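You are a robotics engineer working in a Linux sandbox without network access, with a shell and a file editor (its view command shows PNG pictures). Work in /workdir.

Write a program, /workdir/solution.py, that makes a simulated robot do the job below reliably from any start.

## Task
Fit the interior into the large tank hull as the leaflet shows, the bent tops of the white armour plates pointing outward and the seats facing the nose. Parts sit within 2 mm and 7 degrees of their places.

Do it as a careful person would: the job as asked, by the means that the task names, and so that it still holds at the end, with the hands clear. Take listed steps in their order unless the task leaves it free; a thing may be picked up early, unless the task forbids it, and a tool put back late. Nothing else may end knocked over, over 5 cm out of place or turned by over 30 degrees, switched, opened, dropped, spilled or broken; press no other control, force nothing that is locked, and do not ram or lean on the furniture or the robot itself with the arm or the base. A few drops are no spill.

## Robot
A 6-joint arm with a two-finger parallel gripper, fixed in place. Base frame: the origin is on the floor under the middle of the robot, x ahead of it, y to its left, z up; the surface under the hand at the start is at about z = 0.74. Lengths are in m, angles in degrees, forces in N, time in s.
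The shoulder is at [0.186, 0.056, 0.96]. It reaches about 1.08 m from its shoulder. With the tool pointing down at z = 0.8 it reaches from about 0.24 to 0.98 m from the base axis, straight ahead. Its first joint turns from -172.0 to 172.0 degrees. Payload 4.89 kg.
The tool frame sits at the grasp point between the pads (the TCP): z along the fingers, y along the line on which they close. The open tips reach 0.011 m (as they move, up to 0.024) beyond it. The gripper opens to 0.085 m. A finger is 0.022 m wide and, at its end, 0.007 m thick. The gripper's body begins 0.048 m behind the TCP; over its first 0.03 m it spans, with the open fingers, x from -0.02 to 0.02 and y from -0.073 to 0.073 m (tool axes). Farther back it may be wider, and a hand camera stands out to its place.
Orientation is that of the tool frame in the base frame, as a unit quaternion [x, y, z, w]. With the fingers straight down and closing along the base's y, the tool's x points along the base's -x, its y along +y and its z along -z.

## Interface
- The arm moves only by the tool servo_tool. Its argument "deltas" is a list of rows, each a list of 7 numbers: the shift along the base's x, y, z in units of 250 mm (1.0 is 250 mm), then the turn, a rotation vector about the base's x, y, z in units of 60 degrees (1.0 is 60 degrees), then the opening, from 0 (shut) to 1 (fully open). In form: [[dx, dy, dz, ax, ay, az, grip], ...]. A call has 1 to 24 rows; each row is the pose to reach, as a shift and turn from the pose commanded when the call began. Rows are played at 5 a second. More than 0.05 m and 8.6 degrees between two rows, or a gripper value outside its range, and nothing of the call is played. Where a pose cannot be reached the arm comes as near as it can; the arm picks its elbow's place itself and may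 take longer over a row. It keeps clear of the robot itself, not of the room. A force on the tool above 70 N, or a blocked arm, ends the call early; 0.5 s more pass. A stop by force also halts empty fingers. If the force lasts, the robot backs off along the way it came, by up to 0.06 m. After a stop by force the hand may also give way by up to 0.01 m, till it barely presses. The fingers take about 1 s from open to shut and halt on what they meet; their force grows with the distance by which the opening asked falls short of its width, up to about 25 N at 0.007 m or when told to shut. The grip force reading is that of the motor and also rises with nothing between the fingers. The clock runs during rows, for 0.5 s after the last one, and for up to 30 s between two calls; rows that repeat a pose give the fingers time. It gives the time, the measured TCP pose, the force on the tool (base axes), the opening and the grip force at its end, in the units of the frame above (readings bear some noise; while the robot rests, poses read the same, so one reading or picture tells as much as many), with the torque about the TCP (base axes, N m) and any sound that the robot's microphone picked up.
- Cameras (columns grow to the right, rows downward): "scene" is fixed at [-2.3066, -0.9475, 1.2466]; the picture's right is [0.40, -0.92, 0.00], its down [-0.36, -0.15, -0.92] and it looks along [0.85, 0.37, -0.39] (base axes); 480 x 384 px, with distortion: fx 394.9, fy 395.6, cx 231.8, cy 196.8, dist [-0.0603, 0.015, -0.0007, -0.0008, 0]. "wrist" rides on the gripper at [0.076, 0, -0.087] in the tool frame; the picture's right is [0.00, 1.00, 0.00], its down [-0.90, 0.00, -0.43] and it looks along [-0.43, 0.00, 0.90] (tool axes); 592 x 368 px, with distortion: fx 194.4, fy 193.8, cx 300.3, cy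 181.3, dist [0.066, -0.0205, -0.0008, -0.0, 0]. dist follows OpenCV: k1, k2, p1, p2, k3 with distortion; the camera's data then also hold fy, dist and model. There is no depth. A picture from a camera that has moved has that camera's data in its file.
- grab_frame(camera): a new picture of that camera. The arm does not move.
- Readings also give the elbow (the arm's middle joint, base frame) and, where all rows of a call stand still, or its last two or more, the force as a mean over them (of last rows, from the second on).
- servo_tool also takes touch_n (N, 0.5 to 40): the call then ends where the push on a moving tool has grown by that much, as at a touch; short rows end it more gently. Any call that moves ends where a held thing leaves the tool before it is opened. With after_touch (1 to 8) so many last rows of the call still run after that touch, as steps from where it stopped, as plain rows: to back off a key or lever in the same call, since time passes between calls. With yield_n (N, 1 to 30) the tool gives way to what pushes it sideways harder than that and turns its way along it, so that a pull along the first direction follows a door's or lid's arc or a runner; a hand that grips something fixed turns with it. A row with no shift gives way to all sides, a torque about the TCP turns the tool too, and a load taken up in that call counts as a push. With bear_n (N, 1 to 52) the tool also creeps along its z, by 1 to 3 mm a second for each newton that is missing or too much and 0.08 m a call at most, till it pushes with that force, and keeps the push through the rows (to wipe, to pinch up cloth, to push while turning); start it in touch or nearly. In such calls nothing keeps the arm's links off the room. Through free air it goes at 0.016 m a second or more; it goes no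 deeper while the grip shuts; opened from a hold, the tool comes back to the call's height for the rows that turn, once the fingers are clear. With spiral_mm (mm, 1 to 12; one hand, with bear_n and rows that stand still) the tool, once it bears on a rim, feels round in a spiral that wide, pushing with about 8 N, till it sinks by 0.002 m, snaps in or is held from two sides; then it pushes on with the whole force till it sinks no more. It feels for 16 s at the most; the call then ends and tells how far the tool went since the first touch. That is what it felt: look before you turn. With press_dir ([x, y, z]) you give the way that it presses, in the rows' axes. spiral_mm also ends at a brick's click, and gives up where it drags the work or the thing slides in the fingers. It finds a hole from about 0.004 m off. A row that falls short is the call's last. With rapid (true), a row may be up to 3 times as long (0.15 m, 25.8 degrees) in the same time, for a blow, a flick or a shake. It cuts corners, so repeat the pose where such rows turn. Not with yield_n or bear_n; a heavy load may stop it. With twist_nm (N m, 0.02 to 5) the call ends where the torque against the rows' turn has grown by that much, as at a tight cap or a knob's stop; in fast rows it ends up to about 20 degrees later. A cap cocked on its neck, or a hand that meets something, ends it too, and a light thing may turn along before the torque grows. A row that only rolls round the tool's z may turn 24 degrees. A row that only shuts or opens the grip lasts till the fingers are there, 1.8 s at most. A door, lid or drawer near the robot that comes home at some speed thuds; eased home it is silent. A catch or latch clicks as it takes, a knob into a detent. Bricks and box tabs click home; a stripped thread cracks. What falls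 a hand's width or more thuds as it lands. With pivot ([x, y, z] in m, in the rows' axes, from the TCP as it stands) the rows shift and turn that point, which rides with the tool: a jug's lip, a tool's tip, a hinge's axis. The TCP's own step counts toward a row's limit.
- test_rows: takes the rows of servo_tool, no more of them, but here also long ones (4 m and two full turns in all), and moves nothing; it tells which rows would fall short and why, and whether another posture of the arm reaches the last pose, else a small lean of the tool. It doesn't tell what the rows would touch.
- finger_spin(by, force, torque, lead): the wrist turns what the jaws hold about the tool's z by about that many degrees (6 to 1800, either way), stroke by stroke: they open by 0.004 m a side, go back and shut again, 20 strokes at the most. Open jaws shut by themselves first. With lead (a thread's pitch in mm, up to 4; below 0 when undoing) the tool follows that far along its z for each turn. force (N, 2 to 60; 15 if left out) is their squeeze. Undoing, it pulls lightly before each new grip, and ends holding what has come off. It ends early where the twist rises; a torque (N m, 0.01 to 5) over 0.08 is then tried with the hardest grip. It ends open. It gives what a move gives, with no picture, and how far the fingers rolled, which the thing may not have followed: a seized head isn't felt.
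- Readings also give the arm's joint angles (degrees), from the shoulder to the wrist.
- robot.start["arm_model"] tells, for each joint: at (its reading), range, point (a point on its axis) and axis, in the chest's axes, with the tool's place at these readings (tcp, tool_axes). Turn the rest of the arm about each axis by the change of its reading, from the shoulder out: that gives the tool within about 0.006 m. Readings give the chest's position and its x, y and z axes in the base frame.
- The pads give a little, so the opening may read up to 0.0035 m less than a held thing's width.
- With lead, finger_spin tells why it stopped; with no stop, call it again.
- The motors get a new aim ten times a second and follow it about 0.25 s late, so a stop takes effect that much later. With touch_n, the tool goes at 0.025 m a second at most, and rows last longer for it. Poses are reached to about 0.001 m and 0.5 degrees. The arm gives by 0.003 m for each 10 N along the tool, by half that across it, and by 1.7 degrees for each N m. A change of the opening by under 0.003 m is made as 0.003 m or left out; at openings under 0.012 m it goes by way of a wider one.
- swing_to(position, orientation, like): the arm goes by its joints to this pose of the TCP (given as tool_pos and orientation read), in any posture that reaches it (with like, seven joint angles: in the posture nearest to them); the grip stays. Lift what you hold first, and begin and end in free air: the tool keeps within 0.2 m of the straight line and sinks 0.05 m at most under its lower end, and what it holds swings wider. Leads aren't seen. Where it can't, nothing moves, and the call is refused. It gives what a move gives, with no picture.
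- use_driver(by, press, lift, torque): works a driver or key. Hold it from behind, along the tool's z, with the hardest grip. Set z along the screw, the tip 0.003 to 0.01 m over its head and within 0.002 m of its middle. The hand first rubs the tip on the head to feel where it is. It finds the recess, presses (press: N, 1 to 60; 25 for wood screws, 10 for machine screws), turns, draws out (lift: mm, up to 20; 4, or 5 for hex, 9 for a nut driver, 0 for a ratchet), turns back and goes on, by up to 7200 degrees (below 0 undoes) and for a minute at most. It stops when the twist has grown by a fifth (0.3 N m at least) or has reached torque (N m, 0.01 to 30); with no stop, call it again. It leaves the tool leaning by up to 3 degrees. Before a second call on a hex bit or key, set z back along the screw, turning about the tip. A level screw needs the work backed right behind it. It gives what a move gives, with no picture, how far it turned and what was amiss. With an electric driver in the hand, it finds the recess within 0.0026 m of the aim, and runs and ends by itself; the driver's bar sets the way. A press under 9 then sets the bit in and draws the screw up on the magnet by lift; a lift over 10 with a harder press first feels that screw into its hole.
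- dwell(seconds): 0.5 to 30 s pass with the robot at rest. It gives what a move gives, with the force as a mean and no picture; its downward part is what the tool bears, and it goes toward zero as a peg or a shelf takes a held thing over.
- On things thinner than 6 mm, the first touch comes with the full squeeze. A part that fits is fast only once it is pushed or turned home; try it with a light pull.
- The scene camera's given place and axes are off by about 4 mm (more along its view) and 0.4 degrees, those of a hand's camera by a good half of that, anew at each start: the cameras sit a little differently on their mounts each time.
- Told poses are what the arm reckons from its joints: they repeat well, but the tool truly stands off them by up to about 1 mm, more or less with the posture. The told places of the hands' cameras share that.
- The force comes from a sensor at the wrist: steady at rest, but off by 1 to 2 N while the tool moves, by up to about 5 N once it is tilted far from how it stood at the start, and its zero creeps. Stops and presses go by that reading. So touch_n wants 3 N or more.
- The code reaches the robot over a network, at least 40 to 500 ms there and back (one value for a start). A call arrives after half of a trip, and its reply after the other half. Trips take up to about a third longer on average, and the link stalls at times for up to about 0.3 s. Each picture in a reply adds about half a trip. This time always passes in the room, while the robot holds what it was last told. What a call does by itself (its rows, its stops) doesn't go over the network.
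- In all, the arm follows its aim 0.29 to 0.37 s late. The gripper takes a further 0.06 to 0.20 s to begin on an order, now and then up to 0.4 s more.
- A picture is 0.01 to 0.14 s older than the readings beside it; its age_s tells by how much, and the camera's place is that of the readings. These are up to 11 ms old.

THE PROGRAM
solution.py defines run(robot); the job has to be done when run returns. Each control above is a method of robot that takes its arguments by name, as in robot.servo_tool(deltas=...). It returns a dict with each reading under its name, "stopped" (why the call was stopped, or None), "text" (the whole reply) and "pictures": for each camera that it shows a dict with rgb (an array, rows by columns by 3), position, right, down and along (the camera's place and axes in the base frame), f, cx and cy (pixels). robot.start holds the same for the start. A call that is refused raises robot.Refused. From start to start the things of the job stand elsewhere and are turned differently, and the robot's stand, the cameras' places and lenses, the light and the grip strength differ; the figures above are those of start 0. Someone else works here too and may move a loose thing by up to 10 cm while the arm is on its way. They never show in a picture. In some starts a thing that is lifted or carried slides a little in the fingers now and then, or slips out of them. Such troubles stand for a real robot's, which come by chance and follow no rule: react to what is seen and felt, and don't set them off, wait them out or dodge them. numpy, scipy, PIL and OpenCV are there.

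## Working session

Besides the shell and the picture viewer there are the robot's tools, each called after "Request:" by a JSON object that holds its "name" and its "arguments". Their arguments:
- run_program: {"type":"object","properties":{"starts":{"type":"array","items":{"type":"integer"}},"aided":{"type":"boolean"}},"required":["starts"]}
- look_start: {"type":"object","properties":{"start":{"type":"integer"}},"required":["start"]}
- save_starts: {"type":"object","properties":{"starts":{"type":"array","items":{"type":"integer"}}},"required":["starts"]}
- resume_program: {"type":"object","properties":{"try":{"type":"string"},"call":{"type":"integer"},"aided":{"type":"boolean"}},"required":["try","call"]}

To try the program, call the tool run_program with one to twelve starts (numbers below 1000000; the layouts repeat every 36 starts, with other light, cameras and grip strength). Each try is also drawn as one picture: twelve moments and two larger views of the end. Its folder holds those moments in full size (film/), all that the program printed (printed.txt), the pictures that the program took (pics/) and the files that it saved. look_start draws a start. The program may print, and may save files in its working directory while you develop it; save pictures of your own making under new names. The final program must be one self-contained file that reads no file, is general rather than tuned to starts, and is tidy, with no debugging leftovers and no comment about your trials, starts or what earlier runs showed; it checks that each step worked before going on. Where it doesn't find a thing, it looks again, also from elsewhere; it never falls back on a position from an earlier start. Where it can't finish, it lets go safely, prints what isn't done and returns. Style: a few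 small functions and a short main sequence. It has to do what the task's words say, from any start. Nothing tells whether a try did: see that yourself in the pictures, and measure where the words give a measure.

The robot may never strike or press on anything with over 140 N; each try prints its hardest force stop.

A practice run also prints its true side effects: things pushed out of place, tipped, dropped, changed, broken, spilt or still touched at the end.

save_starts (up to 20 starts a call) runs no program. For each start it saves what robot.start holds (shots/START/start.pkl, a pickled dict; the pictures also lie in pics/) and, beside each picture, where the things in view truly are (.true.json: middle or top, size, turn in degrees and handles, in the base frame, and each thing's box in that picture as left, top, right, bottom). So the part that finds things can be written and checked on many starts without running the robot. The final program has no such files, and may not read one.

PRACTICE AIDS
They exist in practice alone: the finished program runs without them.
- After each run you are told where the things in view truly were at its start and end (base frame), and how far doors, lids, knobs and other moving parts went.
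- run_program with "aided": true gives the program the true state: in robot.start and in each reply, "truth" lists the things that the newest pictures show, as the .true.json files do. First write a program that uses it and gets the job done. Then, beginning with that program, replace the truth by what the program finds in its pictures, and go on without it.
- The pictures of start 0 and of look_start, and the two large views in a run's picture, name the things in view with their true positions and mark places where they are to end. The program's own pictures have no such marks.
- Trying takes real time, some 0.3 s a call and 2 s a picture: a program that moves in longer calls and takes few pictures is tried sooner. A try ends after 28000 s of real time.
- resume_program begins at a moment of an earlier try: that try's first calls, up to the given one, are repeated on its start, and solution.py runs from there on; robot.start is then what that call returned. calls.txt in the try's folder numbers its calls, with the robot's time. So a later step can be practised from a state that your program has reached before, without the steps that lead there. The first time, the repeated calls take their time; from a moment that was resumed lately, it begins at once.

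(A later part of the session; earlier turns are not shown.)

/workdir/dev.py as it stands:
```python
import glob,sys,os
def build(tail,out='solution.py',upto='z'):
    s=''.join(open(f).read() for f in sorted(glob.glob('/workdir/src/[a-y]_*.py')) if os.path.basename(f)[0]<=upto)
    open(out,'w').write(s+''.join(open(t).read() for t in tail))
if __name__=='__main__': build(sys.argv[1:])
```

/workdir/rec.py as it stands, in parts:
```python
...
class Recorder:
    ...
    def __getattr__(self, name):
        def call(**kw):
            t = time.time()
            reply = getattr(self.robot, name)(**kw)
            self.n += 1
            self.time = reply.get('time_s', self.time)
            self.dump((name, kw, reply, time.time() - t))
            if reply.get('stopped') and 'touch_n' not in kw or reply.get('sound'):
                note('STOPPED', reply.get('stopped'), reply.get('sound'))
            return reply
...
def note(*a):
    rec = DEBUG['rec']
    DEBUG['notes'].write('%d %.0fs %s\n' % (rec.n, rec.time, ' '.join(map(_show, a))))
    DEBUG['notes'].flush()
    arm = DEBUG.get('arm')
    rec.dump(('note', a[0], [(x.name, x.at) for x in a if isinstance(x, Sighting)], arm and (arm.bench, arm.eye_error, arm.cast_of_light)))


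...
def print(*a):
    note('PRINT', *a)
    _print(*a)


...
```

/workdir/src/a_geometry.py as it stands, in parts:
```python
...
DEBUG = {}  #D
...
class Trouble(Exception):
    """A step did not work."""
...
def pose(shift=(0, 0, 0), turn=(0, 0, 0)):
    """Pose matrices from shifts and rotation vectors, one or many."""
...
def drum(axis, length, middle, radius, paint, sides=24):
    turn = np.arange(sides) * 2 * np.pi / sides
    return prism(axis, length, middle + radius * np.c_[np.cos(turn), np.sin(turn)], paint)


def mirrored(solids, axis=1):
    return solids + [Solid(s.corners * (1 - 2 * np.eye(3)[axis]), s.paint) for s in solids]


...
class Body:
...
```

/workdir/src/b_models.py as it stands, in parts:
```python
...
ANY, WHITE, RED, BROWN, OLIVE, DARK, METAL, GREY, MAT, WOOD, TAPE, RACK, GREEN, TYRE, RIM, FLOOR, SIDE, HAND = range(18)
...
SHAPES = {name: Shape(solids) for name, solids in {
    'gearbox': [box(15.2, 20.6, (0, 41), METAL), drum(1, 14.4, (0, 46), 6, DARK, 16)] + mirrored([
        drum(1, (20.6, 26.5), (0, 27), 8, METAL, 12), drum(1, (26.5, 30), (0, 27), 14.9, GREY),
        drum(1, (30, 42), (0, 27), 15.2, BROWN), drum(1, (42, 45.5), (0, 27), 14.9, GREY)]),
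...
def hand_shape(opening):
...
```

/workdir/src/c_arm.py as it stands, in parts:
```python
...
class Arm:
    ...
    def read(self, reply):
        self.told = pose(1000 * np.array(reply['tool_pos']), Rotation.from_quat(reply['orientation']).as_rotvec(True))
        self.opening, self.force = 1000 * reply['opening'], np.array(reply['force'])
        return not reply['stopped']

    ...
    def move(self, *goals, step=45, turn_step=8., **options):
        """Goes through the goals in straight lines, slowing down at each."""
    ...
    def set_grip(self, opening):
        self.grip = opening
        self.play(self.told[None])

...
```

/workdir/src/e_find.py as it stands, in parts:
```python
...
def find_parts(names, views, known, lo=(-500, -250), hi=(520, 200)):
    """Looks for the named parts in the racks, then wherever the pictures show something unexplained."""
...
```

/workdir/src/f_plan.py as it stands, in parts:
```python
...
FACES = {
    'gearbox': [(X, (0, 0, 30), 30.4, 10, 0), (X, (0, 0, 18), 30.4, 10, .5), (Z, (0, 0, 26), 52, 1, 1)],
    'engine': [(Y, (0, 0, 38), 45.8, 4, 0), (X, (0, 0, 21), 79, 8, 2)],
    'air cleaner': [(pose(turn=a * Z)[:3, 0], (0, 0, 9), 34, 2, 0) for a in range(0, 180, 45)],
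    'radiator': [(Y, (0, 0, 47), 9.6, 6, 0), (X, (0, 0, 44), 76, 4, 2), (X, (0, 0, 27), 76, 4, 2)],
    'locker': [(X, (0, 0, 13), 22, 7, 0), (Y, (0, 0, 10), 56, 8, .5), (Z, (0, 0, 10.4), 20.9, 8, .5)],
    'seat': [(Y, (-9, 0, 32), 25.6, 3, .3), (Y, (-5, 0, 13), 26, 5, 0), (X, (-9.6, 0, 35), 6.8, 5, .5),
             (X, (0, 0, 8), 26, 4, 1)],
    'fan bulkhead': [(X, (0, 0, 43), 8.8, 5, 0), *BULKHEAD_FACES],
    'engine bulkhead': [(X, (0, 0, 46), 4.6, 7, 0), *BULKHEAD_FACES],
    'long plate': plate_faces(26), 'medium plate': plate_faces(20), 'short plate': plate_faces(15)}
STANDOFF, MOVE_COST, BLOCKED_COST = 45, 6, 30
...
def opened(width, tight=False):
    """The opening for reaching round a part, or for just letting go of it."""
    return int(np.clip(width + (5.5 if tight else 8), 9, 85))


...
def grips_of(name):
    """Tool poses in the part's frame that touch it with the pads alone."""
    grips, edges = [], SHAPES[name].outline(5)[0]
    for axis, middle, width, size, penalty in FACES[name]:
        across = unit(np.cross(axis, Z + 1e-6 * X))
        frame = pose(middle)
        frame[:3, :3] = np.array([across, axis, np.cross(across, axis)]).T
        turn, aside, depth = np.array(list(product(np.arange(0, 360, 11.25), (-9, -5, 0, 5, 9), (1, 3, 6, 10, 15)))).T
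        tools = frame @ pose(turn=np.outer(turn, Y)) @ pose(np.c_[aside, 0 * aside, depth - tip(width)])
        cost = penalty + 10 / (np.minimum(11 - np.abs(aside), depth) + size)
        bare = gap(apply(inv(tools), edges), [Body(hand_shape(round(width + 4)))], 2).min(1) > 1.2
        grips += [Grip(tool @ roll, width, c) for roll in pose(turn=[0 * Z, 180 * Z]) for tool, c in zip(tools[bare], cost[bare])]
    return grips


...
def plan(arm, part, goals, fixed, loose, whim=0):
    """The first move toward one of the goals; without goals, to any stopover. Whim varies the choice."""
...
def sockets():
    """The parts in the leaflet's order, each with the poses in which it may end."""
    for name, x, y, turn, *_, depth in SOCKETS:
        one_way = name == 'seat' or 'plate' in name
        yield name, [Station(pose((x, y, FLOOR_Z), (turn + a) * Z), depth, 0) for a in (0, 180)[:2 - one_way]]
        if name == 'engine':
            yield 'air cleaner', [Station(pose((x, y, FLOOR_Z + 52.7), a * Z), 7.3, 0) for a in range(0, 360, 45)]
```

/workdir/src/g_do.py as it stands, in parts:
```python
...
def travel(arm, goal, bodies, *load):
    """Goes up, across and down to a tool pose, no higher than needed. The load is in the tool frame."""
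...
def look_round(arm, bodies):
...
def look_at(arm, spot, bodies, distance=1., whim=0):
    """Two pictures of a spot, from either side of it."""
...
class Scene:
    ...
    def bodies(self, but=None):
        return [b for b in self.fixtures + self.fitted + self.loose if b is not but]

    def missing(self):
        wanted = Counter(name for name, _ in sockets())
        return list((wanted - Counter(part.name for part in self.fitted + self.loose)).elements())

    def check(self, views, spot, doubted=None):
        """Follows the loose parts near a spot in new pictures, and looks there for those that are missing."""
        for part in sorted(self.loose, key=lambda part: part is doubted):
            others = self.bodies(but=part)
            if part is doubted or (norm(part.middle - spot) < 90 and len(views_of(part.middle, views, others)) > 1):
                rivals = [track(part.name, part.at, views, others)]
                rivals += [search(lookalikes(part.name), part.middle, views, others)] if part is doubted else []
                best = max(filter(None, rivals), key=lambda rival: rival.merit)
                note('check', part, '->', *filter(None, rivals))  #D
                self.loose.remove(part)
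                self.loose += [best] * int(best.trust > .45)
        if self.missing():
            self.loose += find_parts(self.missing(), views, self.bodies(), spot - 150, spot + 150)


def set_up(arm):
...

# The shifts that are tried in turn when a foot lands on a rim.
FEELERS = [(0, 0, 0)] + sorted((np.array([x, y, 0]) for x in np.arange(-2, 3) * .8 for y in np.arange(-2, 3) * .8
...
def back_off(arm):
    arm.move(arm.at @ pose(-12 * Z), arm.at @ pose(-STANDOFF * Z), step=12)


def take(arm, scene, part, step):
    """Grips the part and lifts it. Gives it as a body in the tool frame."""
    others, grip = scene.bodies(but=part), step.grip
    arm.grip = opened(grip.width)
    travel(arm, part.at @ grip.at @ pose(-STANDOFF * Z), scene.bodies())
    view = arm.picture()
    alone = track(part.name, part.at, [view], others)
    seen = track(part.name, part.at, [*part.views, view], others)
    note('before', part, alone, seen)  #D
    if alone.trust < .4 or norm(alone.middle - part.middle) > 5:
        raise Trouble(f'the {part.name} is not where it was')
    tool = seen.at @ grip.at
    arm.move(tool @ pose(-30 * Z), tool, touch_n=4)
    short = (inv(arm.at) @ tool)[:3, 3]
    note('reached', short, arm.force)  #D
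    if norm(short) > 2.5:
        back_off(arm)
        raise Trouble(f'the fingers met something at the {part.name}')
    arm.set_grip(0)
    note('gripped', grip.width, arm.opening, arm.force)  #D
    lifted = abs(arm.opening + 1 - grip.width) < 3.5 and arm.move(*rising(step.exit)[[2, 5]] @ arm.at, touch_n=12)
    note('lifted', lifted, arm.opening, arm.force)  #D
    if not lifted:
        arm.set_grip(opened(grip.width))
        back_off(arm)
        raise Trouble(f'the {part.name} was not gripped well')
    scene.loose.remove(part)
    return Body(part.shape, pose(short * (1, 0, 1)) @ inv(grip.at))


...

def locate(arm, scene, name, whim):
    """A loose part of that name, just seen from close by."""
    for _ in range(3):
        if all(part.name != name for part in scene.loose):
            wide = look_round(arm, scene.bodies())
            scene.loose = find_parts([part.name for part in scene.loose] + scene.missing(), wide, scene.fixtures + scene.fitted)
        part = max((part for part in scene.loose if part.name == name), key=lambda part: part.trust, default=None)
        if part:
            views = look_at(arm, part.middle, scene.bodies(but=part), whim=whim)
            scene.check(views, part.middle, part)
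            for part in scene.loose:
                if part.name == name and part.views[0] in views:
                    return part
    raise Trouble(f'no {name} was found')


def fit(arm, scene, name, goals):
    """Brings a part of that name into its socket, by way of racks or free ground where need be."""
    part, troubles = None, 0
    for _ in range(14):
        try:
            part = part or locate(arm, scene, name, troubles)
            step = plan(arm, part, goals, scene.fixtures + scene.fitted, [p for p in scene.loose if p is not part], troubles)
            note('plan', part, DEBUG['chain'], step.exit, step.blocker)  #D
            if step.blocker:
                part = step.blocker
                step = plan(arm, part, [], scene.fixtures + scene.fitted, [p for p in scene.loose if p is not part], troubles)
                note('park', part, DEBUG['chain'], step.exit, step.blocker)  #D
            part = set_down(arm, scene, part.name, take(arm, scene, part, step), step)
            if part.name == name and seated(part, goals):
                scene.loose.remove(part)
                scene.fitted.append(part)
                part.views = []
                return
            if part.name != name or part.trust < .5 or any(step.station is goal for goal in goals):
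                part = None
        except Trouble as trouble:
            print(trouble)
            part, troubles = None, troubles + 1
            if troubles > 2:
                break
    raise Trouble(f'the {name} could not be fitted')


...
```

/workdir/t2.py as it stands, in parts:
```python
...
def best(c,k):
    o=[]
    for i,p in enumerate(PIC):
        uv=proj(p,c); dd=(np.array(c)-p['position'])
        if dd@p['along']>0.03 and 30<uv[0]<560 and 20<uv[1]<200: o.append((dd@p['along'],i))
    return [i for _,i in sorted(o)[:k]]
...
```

View /workdir/v/a.png

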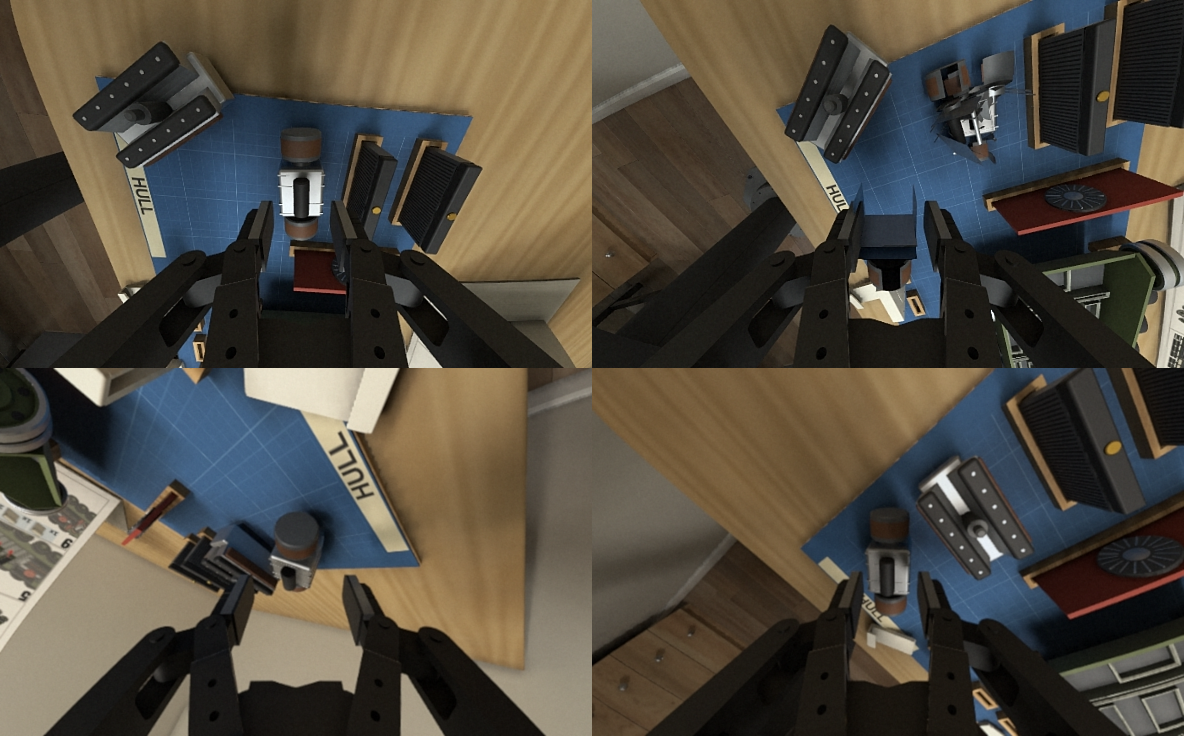

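```bash
cd /workdir; python3 - <<'E'
p='/workdir/src/b_models.py'; s=open(p).read()
s=s.replace("""drum(1, 14.4, (0, 46), 6, DARK, 16)] + mirrored([
""","""drum(1, 14.4, (0, 46), 6, DARK, 16)] + mirrored([
""")
open(p,'w').write(s)
p='/workdir/src/f_plan.py'; s=open(p).read()
s=s.replace("[(X, (0, 0, 30), 30.4, 10, 0), (X, (0, 0, 18), 30.4, 10, .5), (Z, (0, 0, 26), 52, 1, 1)]","[(X, (0, 0, 30), 34, 10, 0), (X, (0, 0, 18), 34, 10, .5), (Z, (0, 0, 26), 52, 1, 1)]")
s=s.replace("(X, (0, 0, 21), 79, 8, 2)","(X, (0, 0, 21), 80, 8, 2)").replace("(X, (0, 0, 46), 4.6, 7, 0)","(X, (0, 0, 46), 4, 7, 0)")
s=s.replace("[Body(hand_shape(round(width + 4)))], 2).min(1) > 1.2","[Body(hand_shape(round(width + 4)))], 2).min(1) > 1.1")
open(p,'w').write(s)
E
cat > m_grip.py <<'E'


def _run(robot):
    arm = Arm(robot)
    DEBUG['arm'] = arm
    scene = set_up(arm)
    note('found', *scene.loose)
    goals = dict(sockets())
    for name in ('engine bulkhead', 'long plate', 'seat', 'locker', 'air cleaner', 'radiator', 'fan bulkhead', 'engine', 'gearbox'):
        try:
            part = locate(arm, scene, name, 0)
            step = plan(arm, part, goals[name], scene.fixtures, [p for p in scene.loose if p is not part])
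            grip = step.grip
            arm.grip = max(opened(grip.width), 14)
            travel(arm, part.at @ grip.at @ pose(-STANDOFF * Z), scene.bodies())
            arm.move(part.at @ grip.at, touch_n=4)
            out = []
            for short in (0, 1, 2, 3, 4, 5.5, 7, 99):
                arm.grip = max(grip.width - short, 0)
                r = robot.servo_tool(deltas=[[0] * 6 + [arm.grip / 85]])
                out.append('%.1f:%.1f/%.0fN' % (arm.grip, 1000 * r['opening'], r['grip_force']))
                if 'crash' in r['text']:
                    out.append('CRASH')
                    break
                arm.set_grip(opened(grip.width, True))
                out.append('(%.1f)' % arm.opening)
                if grip.width - short <= 0:
                    break
            print(name, grip.width, *out)
            arm.set_grip(min(grip.width + 20, 85))
            back_off(arm)
        except Trouble as t:
            print(name, t)
E
python3 dev.py rec.py m_grip.py
```

```text
(no output)
```

Request:
{"name": "run_program", "arguments": {"starts": [4,7]}}

```text
start 4: the program ran to its end; ended at 496 s after 245 calls; force stops 0; side effects: tub engine broken; tub radiator broken; tub locker broken; picture: runs/011_start4/film.png
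truly, at the start (base frame, m): model gearbox middle [0.73, -0.327, 0.774], turned 141.0 degrees; model engine middle [0.696, -0.223, 0.778], turned 171.0 degrees; fan bulkhead middle [0.707, -0.431, 0.775], turned -135.0 degrees; engine bulkhead middle [0.36, -0.778, 0.775], turned -135.0 degrees; model radiator middle [0.768, -0.365, 0.776], turned -135.0 degrees; floor locker middle [0.186, -0.898, 0.75], turned -49.0 degrees; crew seat middle [0.294, -0.87, 0.77], turned -17.0 degrees; long inner armour plate middle [0.538, -0.34, 0.776], turned 45.0 degrees; medium inner armour plate middle [0.221, -0.671, 0.754], turned -89.0 degrees; short inner armour plate middle [0.471, -0.334, 0.752], turned -122.0 degrees; model radiator middle [0.806, -0.403, 0.776], turned -135.0 degrees; floor locker middle [0.256, -0.974, 0.75], turned -63.0 degrees; crew seat middle [0.346, -0.9, 0.77], turned -80.0 degrees; long inner armour plate middle [0.384, -0.512, 0.776], turned -135.0 degrees; medium inner armour plate middle [0.344, -0.465, 0.752], turned 138.0 degrees; short inner armour plate middle [0.314, -0.603, 0.761], turned 59.0 degrees
truly, at the end (base frame, m): model gearbox middle [0.638, -0.344, 0.774], turned 142.0 degrees; model engine middle [-5.938, 5.87, -59.97], turned 172.0 degrees; fan bulkhead middle [0.709, -0.429, 0.775], turned -135.0 degrees; engine bulkhead middle [0.361, -0.778, 0.775], turned -135.0 degrees; model radiator middle [-5.231, 6.577, -59.972], turned -135.0 degrees; floor locker middle [-4.524, 7.284, -59.99], turned -49.0 degrees; crew seat middle [0.294, -0.87, 0.77], turned -17.0 degrees; long inner armour plate middle [0.537, -0.339, 0.775], turned 45.0 degrees; medium inner armour plate middle [0.221, -0.671, 0.754], turned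 -89.0 degrees; short inner armour plate middle [0.471, -0.333, 0.752], turned -122.0 degrees; model radiator middle [0.806, -0.403, 0.776], turned -135.0 degrees; floor locker middle [0.256, -0.974, 0.75], turned -63.0 degrees; crew seat middle [0.346, -0.9, 0.77], turned -80.0 degrees; long inner armour plate middle [0.385, -0.513, 0.775], turned -135.0 degrees; medium inner armour plate middle [0.344, -0.465, 0.751], turned 138.0 degrees; large tank hull middle [0.516, -0.587, 0.783], turned -135.0 degrees
engine bulkhead 4 4.0:3.9/39N (10.1) 3.0:3.9/14N (10.1) 2.0:3.9/40N (10.1) 1.0:3.9/40N (10.1) 0.0:3.9/40N (10.1)
long plate 52 52.0:51.9/0N (56.9) 51.0:51.9/3N (56.9) 50.0:51.9/21N (57.3) 49.0:51.9/16N (57.7) 48.0:51.9/21N (57.3) 46.5:51.9/25N (57.3) 45.0:51.9/34N (57.3) 0.0:51.9/42N (57.3)
seat 25.6 25.6:26.1/0N (31.2) 24.6:26.1/22N (30.8) 23.6:26.1/17N (31.2) 22.6:26.1/21N (30.8) 21.6:26.1/21N (30.8) 20.1:26.1/26N (30.8) 18.6:26.1/34N (30.8) 0.0:26.1/44N (31.6)
locker 22 22.0:21.8/2N (26.9) 21.0:21.8/4N (26.9) 20.0:21.8/17N (27.7) 19.0:21.8/17N (27.7) 18.0:21.8/21N (27.3) 16.5:21.8/25N (27.3) 15.0:13.3/0N CRASH
air cleaner 34 34.0:33.9/0N (38.6) 33.0:33.5/2N (39.8) 32.0:33.5/42N (39.4) 31.0:33.5/21N (39.8) 30.0:33.5/22N (39.8) 28.5:33.5/21N (39.8) 27.0:33.5/26N (39.4) 0.0:33.5/44N (39.4)
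radiator 9.6 9.6:10.1/0N (15.2) 8.6:10.1/25N (15.2) 7.6:10.1/26N (15.2) 6.6:10.1/26N (15.2) 5.6:10.1/24N (15.2) 4.1:10.1/29N (15.2) 2.6:10.1/30N (15.2) 0.0:5.9/42N CRASH
fan bulkhead 8.8 8.8:9.0/4N (13.7) 7.8:9.0/5N (13.7) 6.8:9.0/28N (14.0) 5.8:9.0/30N (14.0) 4.8:9.0/19N (14.0) 3.3:9.0/33N (14.0) 1.8:9.0/35N (13.7) 0.0:9.0/43N (13.7)
engine 45.8 45.8:46.0/0N (50.7) 44.8:46.0/2N (51.5) 43.8:46.0/17N (50.7) 42.8:46.0/17N (50.7) 41.8:45.6/16N (50.7) 40.3:45.6/26N (50.7) 38.8:45.6/34N (51.5) 0.0:20.7/1N CRASH
gearbox 34 34.0:37.8/17N (38.6) 33.0:37.8/22N (39.8) 32.0:37.4/24N (39.4) 31.0:37.1/24N (38.6) 30.0:37.1/37N (38.6) 28.5:37.4/42N (38.6) 27.0:37.1/39N (38.6) 0.0:37.1/44N (38.6)

start 7: the program ran to its end; ended at 488 s after 246 calls; force stops 0; side effects: tub gearbox broken; tub locker broken; picture: runs/011_start7/film.png
truly, at the start (base frame, m): model gearbox middle [0.561, -0.278, 0.774], turned -135.0 degrees; model engine middle [0.645, -0.255, 0.778], turned 78.0 degrees; fan bulkhead middle [0.636, -0.431, 0.775], turned -135.0 degrees; engine bulkhead middle [0.29, -0.778, 0.775], turned -135.0 degrees; model radiator middle [0.697, -0.365, 0.776], turned -135.0 degrees; floor locker middle [0.301, -0.853, 0.758], turned -162.0 degrees; long inner armour plate middle [0.467, -0.34, 0.776], turned 45.0 degrees; medium inner armour plate middle [0.153, -0.628, 0.754], turned 161.0 degrees; short inner armour plate middle [0.578, -0.223, 0.754], turned 3.0 degrees; model radiator middle [0.735, -0.403, 0.776], turned -135.0 degrees; floor locker middle [0.189, -0.784, 0.758], turned -74.0 degrees; crew seat middle [0.24, -0.827, 0.77], turned 145.0 degrees; long inner armour plate middle [0.313, -0.512, 0.776], turned -135.0 degrees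; medium inner armour plate middle [0.443, -0.314, 0.755], turned -137.0 degrees; short inner armour plate middle [0.392, -0.449, 0.755], turned 157.0 degrees
truly, at the end (base frame, m): model gearbox middle [-6.716, 5.163, -59.974], turned -135.0 degrees; model engine middle [0.646, -0.255, 0.778], turned 78.0 degrees; fan bulkhead middle [0.636, -0.431, 0.775], turned -135.0 degrees; engine bulkhead middle [0.29, -0.778, 0.775], turned -135.0 degrees; model radiator middle [0.697, -0.365, 0.776], turned -135.0 degrees; floor locker middle [0.301, -0.853, 0.758], turned -162.0 degrees; long inner armour plate middle [0.466, -0.339, 0.775], turned 45.0 degrees; medium inner armour plate middle [0.153, -0.628, 0.754], turned 161.0 degrees; short inner armour plate middle [0.584, -0.222, 0.754], turned 9.0 degrees; model radiator middle [0.735, -0.403, 0.776], turned -135.0 degrees; floor locker middle [-3.18, 8.698, -59.99], turned -74.0 degrees; crew seat middle [0.239, -0.827, 0.77], turned 144.0 degrees; long inner armour plate middle [0.314, -0.512, 0.775], turned -135.0 degrees; medium inner armour plate middle [0.442, -0.313, 0.754], turned -136.0 degrees; short inner armour plate middle [0.392, -0.449, 0.755], turned 157.0 degrees; hull project board middle [0.414, -0.555, 0.75], turned -135.0 degrees
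engine bulkhead 4 4.0:4.2/36N (9.9) 3.0:4.2/36N (9.9) 2.0:4.2/36N (9.9) 1.0:4.2/36N (9.9) 0.0:4.2/36N (9.9)
long plate 52 52.0:52.1/0N (56.6) 51.0:52.1/3N (56.6) 50.0:52.1/19N (57.4) 49.0:52.1/19N (57.8) 48.0:52.1/18N (57.8) 46.5:52.1/31N (57.4) 45.0:52.1/39N (57.4) 0.0:52.1/39N (57.4)
seat 25.6 25.6:25.8/0N (31.2) 24.6:25.8/26N (31.5) 23.6:25.8/18N (30.8) 22.6:25.8/18N (30.8) 21.6:25.8/21N (30.8) 20.1:25.8/31N (30.8) 18.6:25.8/39N (30.8) 0.0:25.8/40N (30.8)
locker 22 22.0:22.0/0N (27.0) 21.0:22.0/4N (27.0) 20.0:22.0/19N (27.4) 19.0:22.0/18N (27.4) 18.0:22.0/19N (27.4) 16.5:22.0/24N (27.4) 15.0:14.8/0N CRASH
air cleaner 34 34.0:33.8/0N (38.8) 33.0:33.8/2N (39.5) 32.0:33.4/17N (39.5) 31.0:33.4/17N (39.5) 30.0:33.4/19N (39.5) 28.5:33.4/23N (39.5) 27.0:33.4/34N (39.1) 0.0:33.4/40N (39.1)
radiator 9.6 9.6:9.9/0N (15.2) 8.6:9.9/22N (15.2) 7.6:9.9/24N (15.2) 6.6:9.9/24N (15.2) 5.6:9.9/25N (15.2) 4.1:9.9/32N (15.2) 2.6:9.9/27N (15.2) 0.0:9.9/39N (15.2)
fan bulkhead 8.8 8.8:9.1/2N (13.7) 7.8:9.1/4N (13.7) 6.8:8.7/24N (14.1) 5.8:8.7/27N (14.1) 4.8:8.7/29N (14.1) 3.3:8.7/30N (14.1) 1.8:8.7/24N (14.1) 0.0:8.7/40N (13.7)
engine 45.8 45.8:45.6/0N (50.9) 44.8:45.6/2N (51.7) 43.8:45.6/18N (50.9) 42.8:45.6/18N (50.9) 41.8:45.6/19N (50.9) 40.3:45.6/24N (50.9) 38.8:45.6/39N (51.7) 0.0:45.6/39N (51.7)
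gearbox 34 34.0:34.6/0N (39.5) 33.0:33.8/2N (38.8) 32.0:33.8/18N (39.1) 31.0:33.8/18N (39.1) 30.0:33.8/19N (39.1) 28.5:33.8/23N (39.1) 27.0:33.8/39N (38.8) 0.0:28.9/40N CRASH
```

```bash
cd /workdir; python3 - <<'E'
p='/workdir/src/f_plan.py'; s=open(p).read()
s=s.replace("(Y, (0, 0, 47), 9.6, 6, 0)","(Y, (0, 0, 47), 10, 6, 0)").replace("(Y, (-9, 0, 32), 25.6, 3, .3)","(Y, (-9, 0, 32), 26, 3, .3)").replace("(0, 0, 9), 34, 2, 0)","(0, 0, 9), 33.6, 2, 0)").replace("(X, (0, 0, 43), 8.8, 5, 0)","(X, (0, 0, 43), 9, 5, 0)")
s=s.replace("(X, (-9.6, 0, 35), 6.8, 5, .5)","(X, (-9.6, 0, 35), 6.8, 5, 2)")
open(p,'w').write(s)
p='/workdir/src/g_do.py'; s=open(p).read()
s=s.replace('''def take(arm''','''def pinch(arm, width):
    """Closes in two steps to a little under the width, for a hard squeeze breaks the parts."""
    arm.set_grip(width + 2.3)
    if arm.opening < width + 3.3:
        arm.set_grip(width - SQUEEZE)
    return abs(arm.opening - width) < 1.8


def take(arm''')
s=s.replace('''    arm.set_grip(0)
    note('gripped', grip.width, arm.opening, arm.force)  #D
    lifted = abs(arm.opening + 1 - grip.width) < 3.5 and arm.move(''','''    lifted = pinch(arm, grip.width) and arm.move(''')
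s=s.replace("note('lifted', lifted, arm.opening, arm.force)","note('lifted', lifted, grip.width, arm.opening, arm.force)")
s=s.replace("# The shifts that are tried","SQUEEZE = 3.2\n\n# The shifts that are tried")
s=s.replace("self.loose += [best] * int(best.trust > .45)","self.loose += [best] * int(best.trust > .45 and norm(best.middle - part.middle) < 20)")
a=s.index('def locate'); b=s.index('def fit(')
s=s[:a]+'''def locate(arm, scene, name, whim):
    """A loose part of that name, just seen from close by."""
    for attempt in range(4):
        if all(part.name != name for part in scene.loose):
            wide = look_round(arm, scene.bodies())
            scene.loose = []
            scene.loose = find_parts(scene.missing(), wide, scene.bodies())
            note('found', *scene.loose)  #D
        doubted = max((part for part in scene.loose if part.name == name), key=lambda part: part.trust, default=None)
        if doubted:
            views = look_at(arm, doubted.middle, scene.bodies(but=doubted), whim=whim + attempt)
            scene.check(views, doubted.middle, doubted)
            for part in scene.loose:
                if part.name == name and part.views[0] in views and norm(part.middle - doubted.middle) < 20:
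                    return part
    raise Trouble(f'no {name} was found')


'''+s[b:]
open(p,'w').write(s)
p='/workdir/rec.py'; s=open(p).read()
s=s.replace("if reply.get('stopped') and 'touch_n' not in kw or reply.get('sound'):\n                note('STOPPED', reply.get('stopped'), reply.get('sound'))","if reply.get('stopped') and 'touch_n' not in kw or 'heard' in reply['text']:\n                note('STOPPED', reply.get('stopped'), [l for l in reply['text'].split('\\n') if 'heard' in l])\n            if 'crash' in reply['text']:\n                raise RuntimeError('crash')")
open(p,'w').write(s)
E
python3 dev.py rec.py
```

```text
(no output)
```

Request:
{"name": "run_program", "arguments": {"starts": [4,11,7], "aided": true}}

```text
start 4: the program ran to its end; ended at 410 s after 195 calls; force stops 0; side effects: none; picture: runs/012_start4/film.png
truly, at the start (base frame, m): model gearbox middle [0.73, -0.327, 0.774], turned 141.0 degrees; model engine middle [0.696, -0.223, 0.778], turned 171.0 degrees; fan bulkhead middle [0.707, -0.431, 0.775], turned -135.0 degrees; engine bulkhead middle [0.36, -0.778, 0.775], turned -135.0 degrees; model radiator middle [0.768, -0.365, 0.776], turned -135.0 degrees; floor locker middle [0.186, -0.898, 0.75], turned -49.0 degrees; crew seat middle [0.294, -0.87, 0.77], turned -17.0 degrees; long inner armour plate middle [0.538, -0.34, 0.776], turned 45.0 degrees; medium inner armour plate middle [0.221, -0.671, 0.754], turned -89.0 degrees; short inner armour plate middle [0.471, -0.334, 0.752], turned -122.0 degrees; model radiator middle [0.806, -0.403, 0.776], turned -135.0 degrees; floor locker middle [0.256, -0.974, 0.75], turned -63.0 degrees; crew seat middle [0.346, -0.9, 0.77], turned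 -80.0 degrees; long inner armour plate middle [0.384, -0.512, 0.776], turned -135.0 degrees; medium inner armour plate middle [0.344, -0.465, 0.752], turned 138.0 degrees; short inner armour plate middle [0.314, -0.603, 0.761], turned 59.0 degrees
truly, at the end (base frame, m): model gearbox middle [0.617, -0.486, 0.802], turned 45.0 degrees; model engine middle [0.557, -0.546, 0.806], turned -135.0 degrees; fan bulkhead middle [0.707, -0.432, 0.775], turned -135.0 degrees; engine bulkhead middle [0.36, -0.778, 0.775], turned -135.0 degrees; model radiator middle [0.582, -0.571, 0.807], turned -135.0 degrees; floor locker middle [0.186, -0.898, 0.75], turned -49.0 degrees; crew seat middle [0.294, -0.87, 0.77], turned -17.0 degrees; long inner armour plate middle [0.537, -0.339, 0.775], turned 45.0 degrees; medium inner armour plate middle [0.221, -0.671, 0.754], turned -89.0 degrees; model radiator middle [0.806, -0.403, 0.776], turned -135.0 degrees; floor locker middle [0.256, -0.974, 0.75], turned -63.0 degrees; crew seat middle [0.346, -0.9, 0.77], turned -80.0 degrees; long inner armour plate middle [0.385, -0.512, 0.775], turned -135.0 degrees; medium inner armour plate middle [0.344, -0.465, 0.752], turned 138.0 degrees; large tank hull middle [0.516, -0.587, 0.783], turned -135.0 degrees; hull project board middle [0.484, -0.555, 0.75], turned -135.0 degrees
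the radiator is not where it was
the arm was stopped on its way
the radiator is not where it was
Traceback (most recent call last):
  File "solution.py", line 1357, in run
    _run(DEBUG['rec'])
    ~~~~^^^^^^^^^^^^^^
  File "solution.py", line 1294, in run
    fit(arm, scene, name, goals)
    ~~~^^^^^^^^^^^^^^^^^^^^^^^^^
  File "solution.py", line 1285, in fit
    raise Trouble(f'the {name} could not be fitted')
<run_path>.Trouble: the radiator could not be fitted

start 11: the program ran to its end; ended at 317 s after 127 calls; force stops 0; side effects: none; picture: runs/012_start11/film.png
truly, at the start (base frame, m): model gearbox middle [0.672, -0.182, 0.774], turned -86.0 degrees; model engine middle [0.686, -0.283, 0.778], turned -135.0 degrees; round air cleaner middle [0.081, -0.684, 0.754], turned 145.0 degrees; fan bulkhead middle [0.672, -0.396, 0.775], turned -135.0 degrees; engine bulkhead middle [0.325, -0.742, 0.775], turned -135.0 degrees; model radiator middle [0.733, -0.33, 0.776], turned -135.0 degrees; floor locker middle [0.325, -0.82, 0.758], turned 89.0 degrees; crew seat middle [0.202, -0.788, 0.77], turned 109.0 degrees; medium inner armour plate middle [0.132, -0.64, 0.754], turned 32.0 degrees; model radiator middle [0.771, -0.368, 0.776], turned -135.0 degrees; floor locker middle [0.165, -0.864, 0.75], turned 40.0 degrees; crew seat middle [0.252, -0.651, 0.77], turned -125.0 degrees; long inner armour plate middle [0.349, -0.476, 0.776], turned -135.0 degrees; medium inner armour plate middle [0.359, -0.388, 0.753], turned -123.0 degrees; short inner armour plate middle [0.326, -0.419, 0.753], turned 76.0 degrees
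truly, at the end (base frame, m): model gearbox middle [0.582, -0.45, 0.802], turned 45.0 degrees; model engine middle [0.522, -0.511, 0.806], turned -135.0 degrees; fan bulkhead middle [0.672, -0.396, 0.775], turned -135.0 degrees; engine bulkhead middle [0.325, -0.742, 0.775], turned -135.0 degrees; model radiator middle [0.733, -0.33, 0.776], turned -135.0 degrees; floor locker middle [0.325, -0.82, 0.758], turned 89.0 degrees; long inner armour plate middle [0.502, -0.304, 0.775], turned 45.0 degrees; medium inner armour plate middle [0.132, -0.64, 0.754], turned 32.0 degrees; short inner armour plate middle [0.518, -0.238, 0.754], turned 179.0 degrees; model radiator middle [0.771, -0.368, 0.776], turned -135.0 degrees; floor locker middle [0.165, -0.864, 0.75], turned 40.0 degrees; crew seat middle [0.252, -0.651, 0.77], turned -125.0 degrees; long inner armour plate middle [0.35, -0.477, 0.775], turned -135.0 degrees; medium inner armour plate middle [0.359, -0.388, 0.753], turned -123.0 degrees; short inner armour plate middle [0.326, -0.419, 0.753], turned 76.0 degrees; large tank hull middle [0.481, -0.551, 0.783], turned -135.0 degrees
the radiator is not where it was
the radiator is not where it was
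the radiator is not where it was
Traceback (most recent call last):
  File "solution.py", line 1357, in run
    _run(DEBUG['rec'])
    ~~~~^^^^^^^^^^^^^^
  File "solution.py", line 1294, in run
    fit(arm, scene, name, goals)
    ~~~^^^^^^^^^^^^^^^^^^^^^^^^^
  File "solution.py", line 1285, in fit
    raise Trouble(f'the {name} could not be fitted')
<run_path>.Trouble: the radiator could not be fitted

start 7: the program ran to its end; ended at 62 s after 25 calls; force stops 0; side effects: none; picture: runs/012_start7/film.png
truly, at the start (base frame, m): model gearbox middle [0.561, -0.278, 0.774], turned -135.0 degrees; model engine middle [0.645, -0.255, 0.778], turned 78.0 degrees; fan bulkhead middle [0.636, -0.431, 0.775], turned -135.0 degrees; engine bulkhead middle [0.29, -0.778, 0.775], turned -135.0 degrees; model radiator middle [0.697, -0.365, 0.776], turned -135.0 degrees; floor locker middle [0.301, -0.853, 0.758], turned -162.0 degrees; long inner armour plate middle [0.467, -0.34, 0.776], turned 45.0 degrees; medium inner armour plate middle [0.153, -0.628, 0.754], turned 161.0 degrees; short inner armour plate middle [0.578, -0.223, 0.754], turned 3.0 degrees; model radiator middle [0.735, -0.403, 0.776], turned -135.0 degrees; floor locker middle [0.189, -0.784, 0.758], turned -74.0 degrees; crew seat middle [0.24, -0.827, 0.77], turned 145.0 degrees; long inner armour plate middle [0.313, -0.512, 0.776], turned -135.0 degrees; medium inner armour plate middle [0.443, -0.314, 0.755], turned -137.0 degrees; short inner armour plate middle [0.392, -0.449, 0.755], turned 157.0 degrees
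truly, at the end (base frame, m): model gearbox middle [0.561, -0.278, 0.774], turned -135.0 degrees; model engine middle [0.645, -0.255, 0.778], turned 78.0 degrees; fan bulkhead middle [0.636, -0.431, 0.775], turned -135.0 degrees; engine bulkhead middle [0.29, -0.778, 0.775], turned -135.0 degrees; model radiator middle [0.697, -0.365, 0.776], turned -135.0 degrees; floor locker middle [0.301, -0.853, 0.758], turned -162.0 degrees; medium inner armour plate middle [0.153, -0.628, 0.754], turned 161.0 degrees; model radiator middle [0.735, -0.403, 0.776], turned -135.0 degrees; floor locker middle [0.189, -0.784, 0.758], turned -74.0 degrees; crew seat middle [0.24, -0.827, 0.77], turned 145.0 degrees; long inner armour plate middle [0.313, -0.512, 0.776], turned -135.0 degrees; medium inner armour plate middle [0.443, -0.314, 0.755], turned -137.0 degrees; large tank hull middle [0.445, -0.587, 0.783], turned -135.0 degrees; hull project board middle [0.414, -0.555, 0.75], turned -135.0 degrees; hull leaflet middle [0.649, -0.782, 0.873], turned -128.0 degrees
Traceback (most recent call last):
  File "solution.py", line 1357, in run
    _run(DEBUG['rec'])
    ~~~~^^^^^^^^^^^^^^
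  File "solution.py", line 1291, in run
    scene = set_up(arm)
  File "solution.py", line 1141, in set_up
    wide = look_round(arm, scene.bodies())
  File "solution.py", line 1083, in look_round
    travel(arm, tools[arm.reaches(tools).argmax()], bodies)
    ~~~~~~^^^^^^^^^^^^^^^^^^^^^^^^^^^^^^^^^^^^^^^^^^^^^^^^^
  File "solution.py", line 1071, in travel
    raise Trouble('no free way was found for the arm')
<run_path>.Trouble: no free way was found for the arm
```

```bash
cd /workdir; grep -v -E "found|check|PRINT Trace|^ " runs/012_start4/notes.txt | cut -c1-210 | head -90
```

```text
42 122s plan <gearbox [-335.   -32.5   25.8] t1 p0.81 e0.76> [-334,-32 d0 w34 L1 h6 c1.5] [-143,0 d5 w34 L0 h-90 c1.5] n2 [0. 0. 0.] None
44 132s before <gearbox [-335.   -32.5   25.8] t1 p0.81 e0.76> <gearbox [-334.8  -32.9   26.1] t1 p0.85 e0.79> <gearbox [-335.   -32.7   25.7] t0 p0.83 e0.75>
45 135s reached [0.6 0.1 0.3] [0.  0.5 0.3]
48 140s lifted True 34 33.90 [ 0.2  0.7 -1.2]
50 144s in hand <gearbox [-142.4   -0.5  126.2] t0 p0.14 e0.74> [-0.  -0.1 -0.7] [-0.2  0.1  0.2] 33.90
52 148s in hand <gearbox [-143.     0.4   63.6] t0 p0.41 e0.72> [ 0.   0.  -0.1] [-0.1  0.1  0. ] 33.90
52 148s hover True [ 0.1  0.5 -0.4] ref [0.  0.1 0. ] 0.97
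54 151s landed False [0 0 0] [0.  0.1 3. ] [-0.2  1.9 -0.9]
56 154s landed False [-0.8  0.   0. ] [-0.6  0.   3.6] [ 0.2 -0.2 -1. ]
58 156s landed False [ 0.  -0.8  0. ] [-0.3 -0.5 -0.4] [0.4 0.8 0.7]
59 157s opened 39.40
61 160s left <gearbox [-142.8   -0.2   54.5] t1 p0.28 e0.72> [ 0.2 -0.2 -0.5] [-0.5 -0.1  0. ]
65 166s plan <engine [-384.9 -129.5   29.8] t0 p0.90 e0.87> [-384,-129 d0 w46 L0 h126 c1.6] [-58,0 d5 w46 L0 h180 c1.6] n2 [0. 0. 0.] None
68 177s before <engine [-384.9 -129.5   29.8] t0 p0.90 e0.87> <engine [-385.  -130.1   29.5] t1 p0.81 e0.82> <engine [-385.  -129.6   29.8] t0 p0.87 e0.85>
69 180s reached [-0.6  0.7 -0.6] [0.4 0.7 0.1]
72 185s lifted True 45.80 45.60 [ 0.6  0.3 -0.4]
74 188s in hand <engine [-58.7  -0.  127.9] t0 p-0.08 e0.84> [ 0.4 -0.1  0.4] [ 0.4  0.1 -0.1] 45.60
76 192s in hand <engine [-57.6  -0.   68.4] t0 p-0.05 e0.85> [ 0.1 -0.  -0.1] [0.1 0.1 0. ] 45.60
76 192s hover True [0.4 0.1 0.4] ref [-0.1  0.2  0. ] 0.85
78 195s landed False [0 0 0] [ 0.1 -0.1  2.2] [ 0.8  0.4 -0.5]
79 196s opened 50.70
81 198s left <engine [-57.4  -0.4  57.1] t1 p-0.20 e0.79> [ 0.6 -0.4 -1.9] [-0.6 -0.2 -0.2]
85 206s plan <air cleaner [ 340.8 -127.1    6.5] t0 p1.00 e0.98> [340,-127 d0 w34 L0 h-26 c2.0] [-58,0 d7 w34 L0 h-0 c1.9] n2 [0. 0. 0.] None
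88 217s before <air cleaner [ 340.8 -127.1    6.5] t0 p1.00 e0.98> <air cleaner [ 340.5 -126.9    6.4] t0 p1.00 e0.98> <air cleaner [ 340.7 -127.     6.7] t0 p0.99 e0.98>
89 220s reached [ 0.4 -0.2 -0.3] [0.9 0.5 0.1]
92 224s lifted True 33.60 33.10 [ 0.6  0.1 -0.9]
94 228s in hand <air cleaner [-58.4  -0.5 158.1] t0 p0.54 e0.88> [-0.8 -0.   0.7] [ 0.  -0.2  0. ] 33.10
96 232s in hand <air cleaner [-57.6   0.6 100. ] t0 p0.63 e0.89> [ 0.3  0.  -0.4] [0. 0. 0.] 33.10
96 232s hover True [0.4 0.6 0.2] ref [-0.1  0.1 -0. ] 0.97
98 235s landed False [0 0 0] [ 0.2  0.  -1.3] [1.1 0.6 0.9]
99 236s opened 39.40
101 238s left <air cleaner [-57.3  -0.1  88.1] t1 p0.77 e0.95> [ 0.7 -0.1 -0.4] [ 0.4 -0.3 -0.6]
105 245s plan <radiator [-334.9   21.6   27.1] t1 p0.85 e0.86> [-334,22 d0 w10 L1 h180 c1.7] [-58,44 d7 w10 L0 h180 c1.9] n2 [0. 0. 0.] None
108 256s before <radiator [-334.9   21.6   27.1] t1 p0.85 e0.86> <radiator [-342.8   20.6   37.5] t5 p0.50 e0.77> <radiator [-334.9   21.5   27.1] t0 p0.85 e0.75>
108 256s PRINT the radiator is not where it was
112 262s plan <radiator [-334.9   21.4   25.8] t180 p0.88 e0.77> [-335,21 d0 w76 L34 h-90 c5.1] [-440,-110 d0 w76 L56 h-135 c5.0] [-440,-110 d0 w76 L56 h45 c5.1] [-58,44 d7 w76 L34 h-90 c5.7] n5 [0. 0. 0.] None
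114 270s before <radiator [-334.9   21.4   25.8] t180 p0.88 e0.77> <radiator [-335.3   21.9   25.7] t178 p0.53 e0.88> <radiator [-335.    21.6   25.6] t180 p0.76 e0.77>
115 273s reached [0.2 0.2 0.4] [-1.3  0.9  1.2]
118 278s lifted True 76 76.00 [-1.2  1.  -0.3]
120 283s in hand <radiator [-458.4 -129.2   66.2] t87 p0.96 e0.90> [-0.8  0.  -0.1] [-0.2  2.9  0.3] 76.00
122 287s in hand <radiator [-460.4 -130.6    0.4] t90 p1.00 e0.88> [-0.1  0.   0.4] [-0.2 -0.3 -0. ] 76.00
122 287s hover True [-0.4 -0.7 -0.3] ref [0. 0. 0.] 0.00
124 290s landed False [0 0 0] [-0.1 -0.7 -0.2] [ 2.2 -4.2  0.3]
125 291s opened 81.10
127 293s left <radiator [-459.2 -130.2   -3.6] t91 p0.96 e0.97> [ 0.8 -0.2 -0.4] [ 0.6 -0.8  0.2]
127 293s plan <radiator [-459.2 -130.2   -3.6] t91 p0.96 e0.97> [-439,-110 d0 w76 L57 h45 c5.4] [-58,44 d7 w76 L34 h-90 c5.4] n4 [0. 0. 0.] None
129 303s STOPPED stopped in row 14: the arm was blocked; the commanded pose is now the measured one []
129 303s PRINT the arm was stopped on its way
133 309s plan <radiator [-458.1 -129.    -2.7] t89 p0.92 e0.84> [-477,-148 d0 w76 L56 h-135 c4.9] [-58,44 d7 w76 L34 h-90 c5.5] n2 [0. 0. 0.] None
136 319s before <radiator [-458.1 -129.    -2.7] t89 p0.92 e0.84> <radiator [-458.  -129.1   -3.9] t89 p0.95 e0.94> <radiator [-457.9 -128.9   -2.9] t90 p0.93 e0.76>
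137 322s reached [-1.3 -0.3 -0.4] [ 2.3 -4.4  0.5]
140 327s lifted True 76 76.00 [ 3.1 -4.8 -0.3]
142 333s in hand <radiator [-57.3  43.7 126.3] t3 p-0.11 e0.86> [-0.2 -0.   0.2] [0.  3.5 0. ] 76.00
144 336s in hand <radiator [-59.1  41.7  67.6] t7 p-0.18 e0.85> [ 2.  -0.1 -0.9] [ 0.1  7.1 -0.1] 76.00
144 336s hover True [-1.1  0.1  1.9] ref [-0.5  0.3 -0. ] 0.70
146 339s landed False [0 0 0] [0.7 0.4 6.9] [-2.1  1.3  1.2]
148 342s landed False [-0.8  0.   0. ] [-1.1  0.1  7.3] [-1.4  1.   1.6]
150 344s landed False [ 0.  -0.8  0. ] [ 0.5 -0.9  6.9] [-1.4  1.6  1.2]
152 346s landed False [0.  0.8 0. ] [-0.3  0.4  6.9] [-0.6  1.1  2.3]
154 348s landed False [0.8 0.  0. ] [0.6 0.4 6.8] [-1.6  1.5  1.1]
156 351s landed False [-0.8 -0.8  0. ] [-0.6 -1.2  6.7] [-1.6  1.   2.2]
158 353s landed False [-0.8  0.8  0. ] [-0.8  1.4  7.2] [-1.4  1.   2.6]
160 356s landed False [ 0.8 -0.8  0. ] [ 0.6 -0.9  6.9] [-1.   1.1  1.9]
162 358s landed False [0.8 0.8 0. ] [1.1 1.  7.1] [-2.2  1.2  1.4]
164 360s landed False [-1.6  0.   0. ] [-1.6 -0.4  6.8] [-1.9  0.8  2.1]
166 363s landed False [ 0.  -1.6  0. ] [ 0.  -1.2  6.6] [-1.5  1.9  1.8]
168 365s landed False [0.  1.6 0. ] [-0.3  1.3  7.1] [-0.9  1.2  1.1]
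170 368s landed False [1.6 0.  0. ] [1.4 0.5 6.8] [-0.7  0.8  0.8]
172 370s landed False [-1.6 -0.8  0. ] [-1.  -0.7  6.6] [-1.4  1.4  1.6]
174 372s landed False [-1.6  0.8  0. ] [-1.3  0.6  6.9] [-1.4  1.3  1.8]
176 375s landed False [-0.8 -1.6  0. ] [-0.4 -1.7  6.2] [-1.9  1.5  1.4]
178 377s landed False [-0.8  1.6  0. ] [-1.1  1.7  7.6] [-1.3  1.1  1.4]
180 380s landed False [ 0.8 -1.6  0. ] [ 0.8 -1.7  6.3] [-1.9  0.7  1.8]
182 382s landed False [0.8 1.6 0. ] [0.8 2.1 6.9] [-2.   1.4  1.8]
184 385s landed False [ 1.6 -0.8  0. ] [ 1.3 -1.2  6.6] [-1.6  0.6  0.2]
186 387s landed False [1.6 0.8 0. ] [1.6 1.  7. ] [-0.9  2.5  0.9]
187 388s opened 81.10
189 391s left <radiator [-57.4  42.4  64.3] t2 p-0.74 e0.54> [ 0.6 -1.6  7.7] [-1.7  1.6 -5.5]
193 399s plan <radiator [-335.    75.2   27.1] t0 p0.73 e0.79> [-334,75 d0 w10 L0 h-180 c2.1] [-58,44 d7 w10 L0 h-0 c3.3] n71 [0. 0. 0.] None
195 410s before <radiator [-335.    75.2   27.1] t0 p0.73 e0.79> <radiator [-340.3   75.2   34.7] t5 p0.67 e0.77> <radiator [-335.1   75.2   27.1] t0 p0.77 e0.75>
195 410s PRINT the radiator is not where it was
<run_path>.Trouble: the radiator could not be fitted

195 410s cpu 115.75
```

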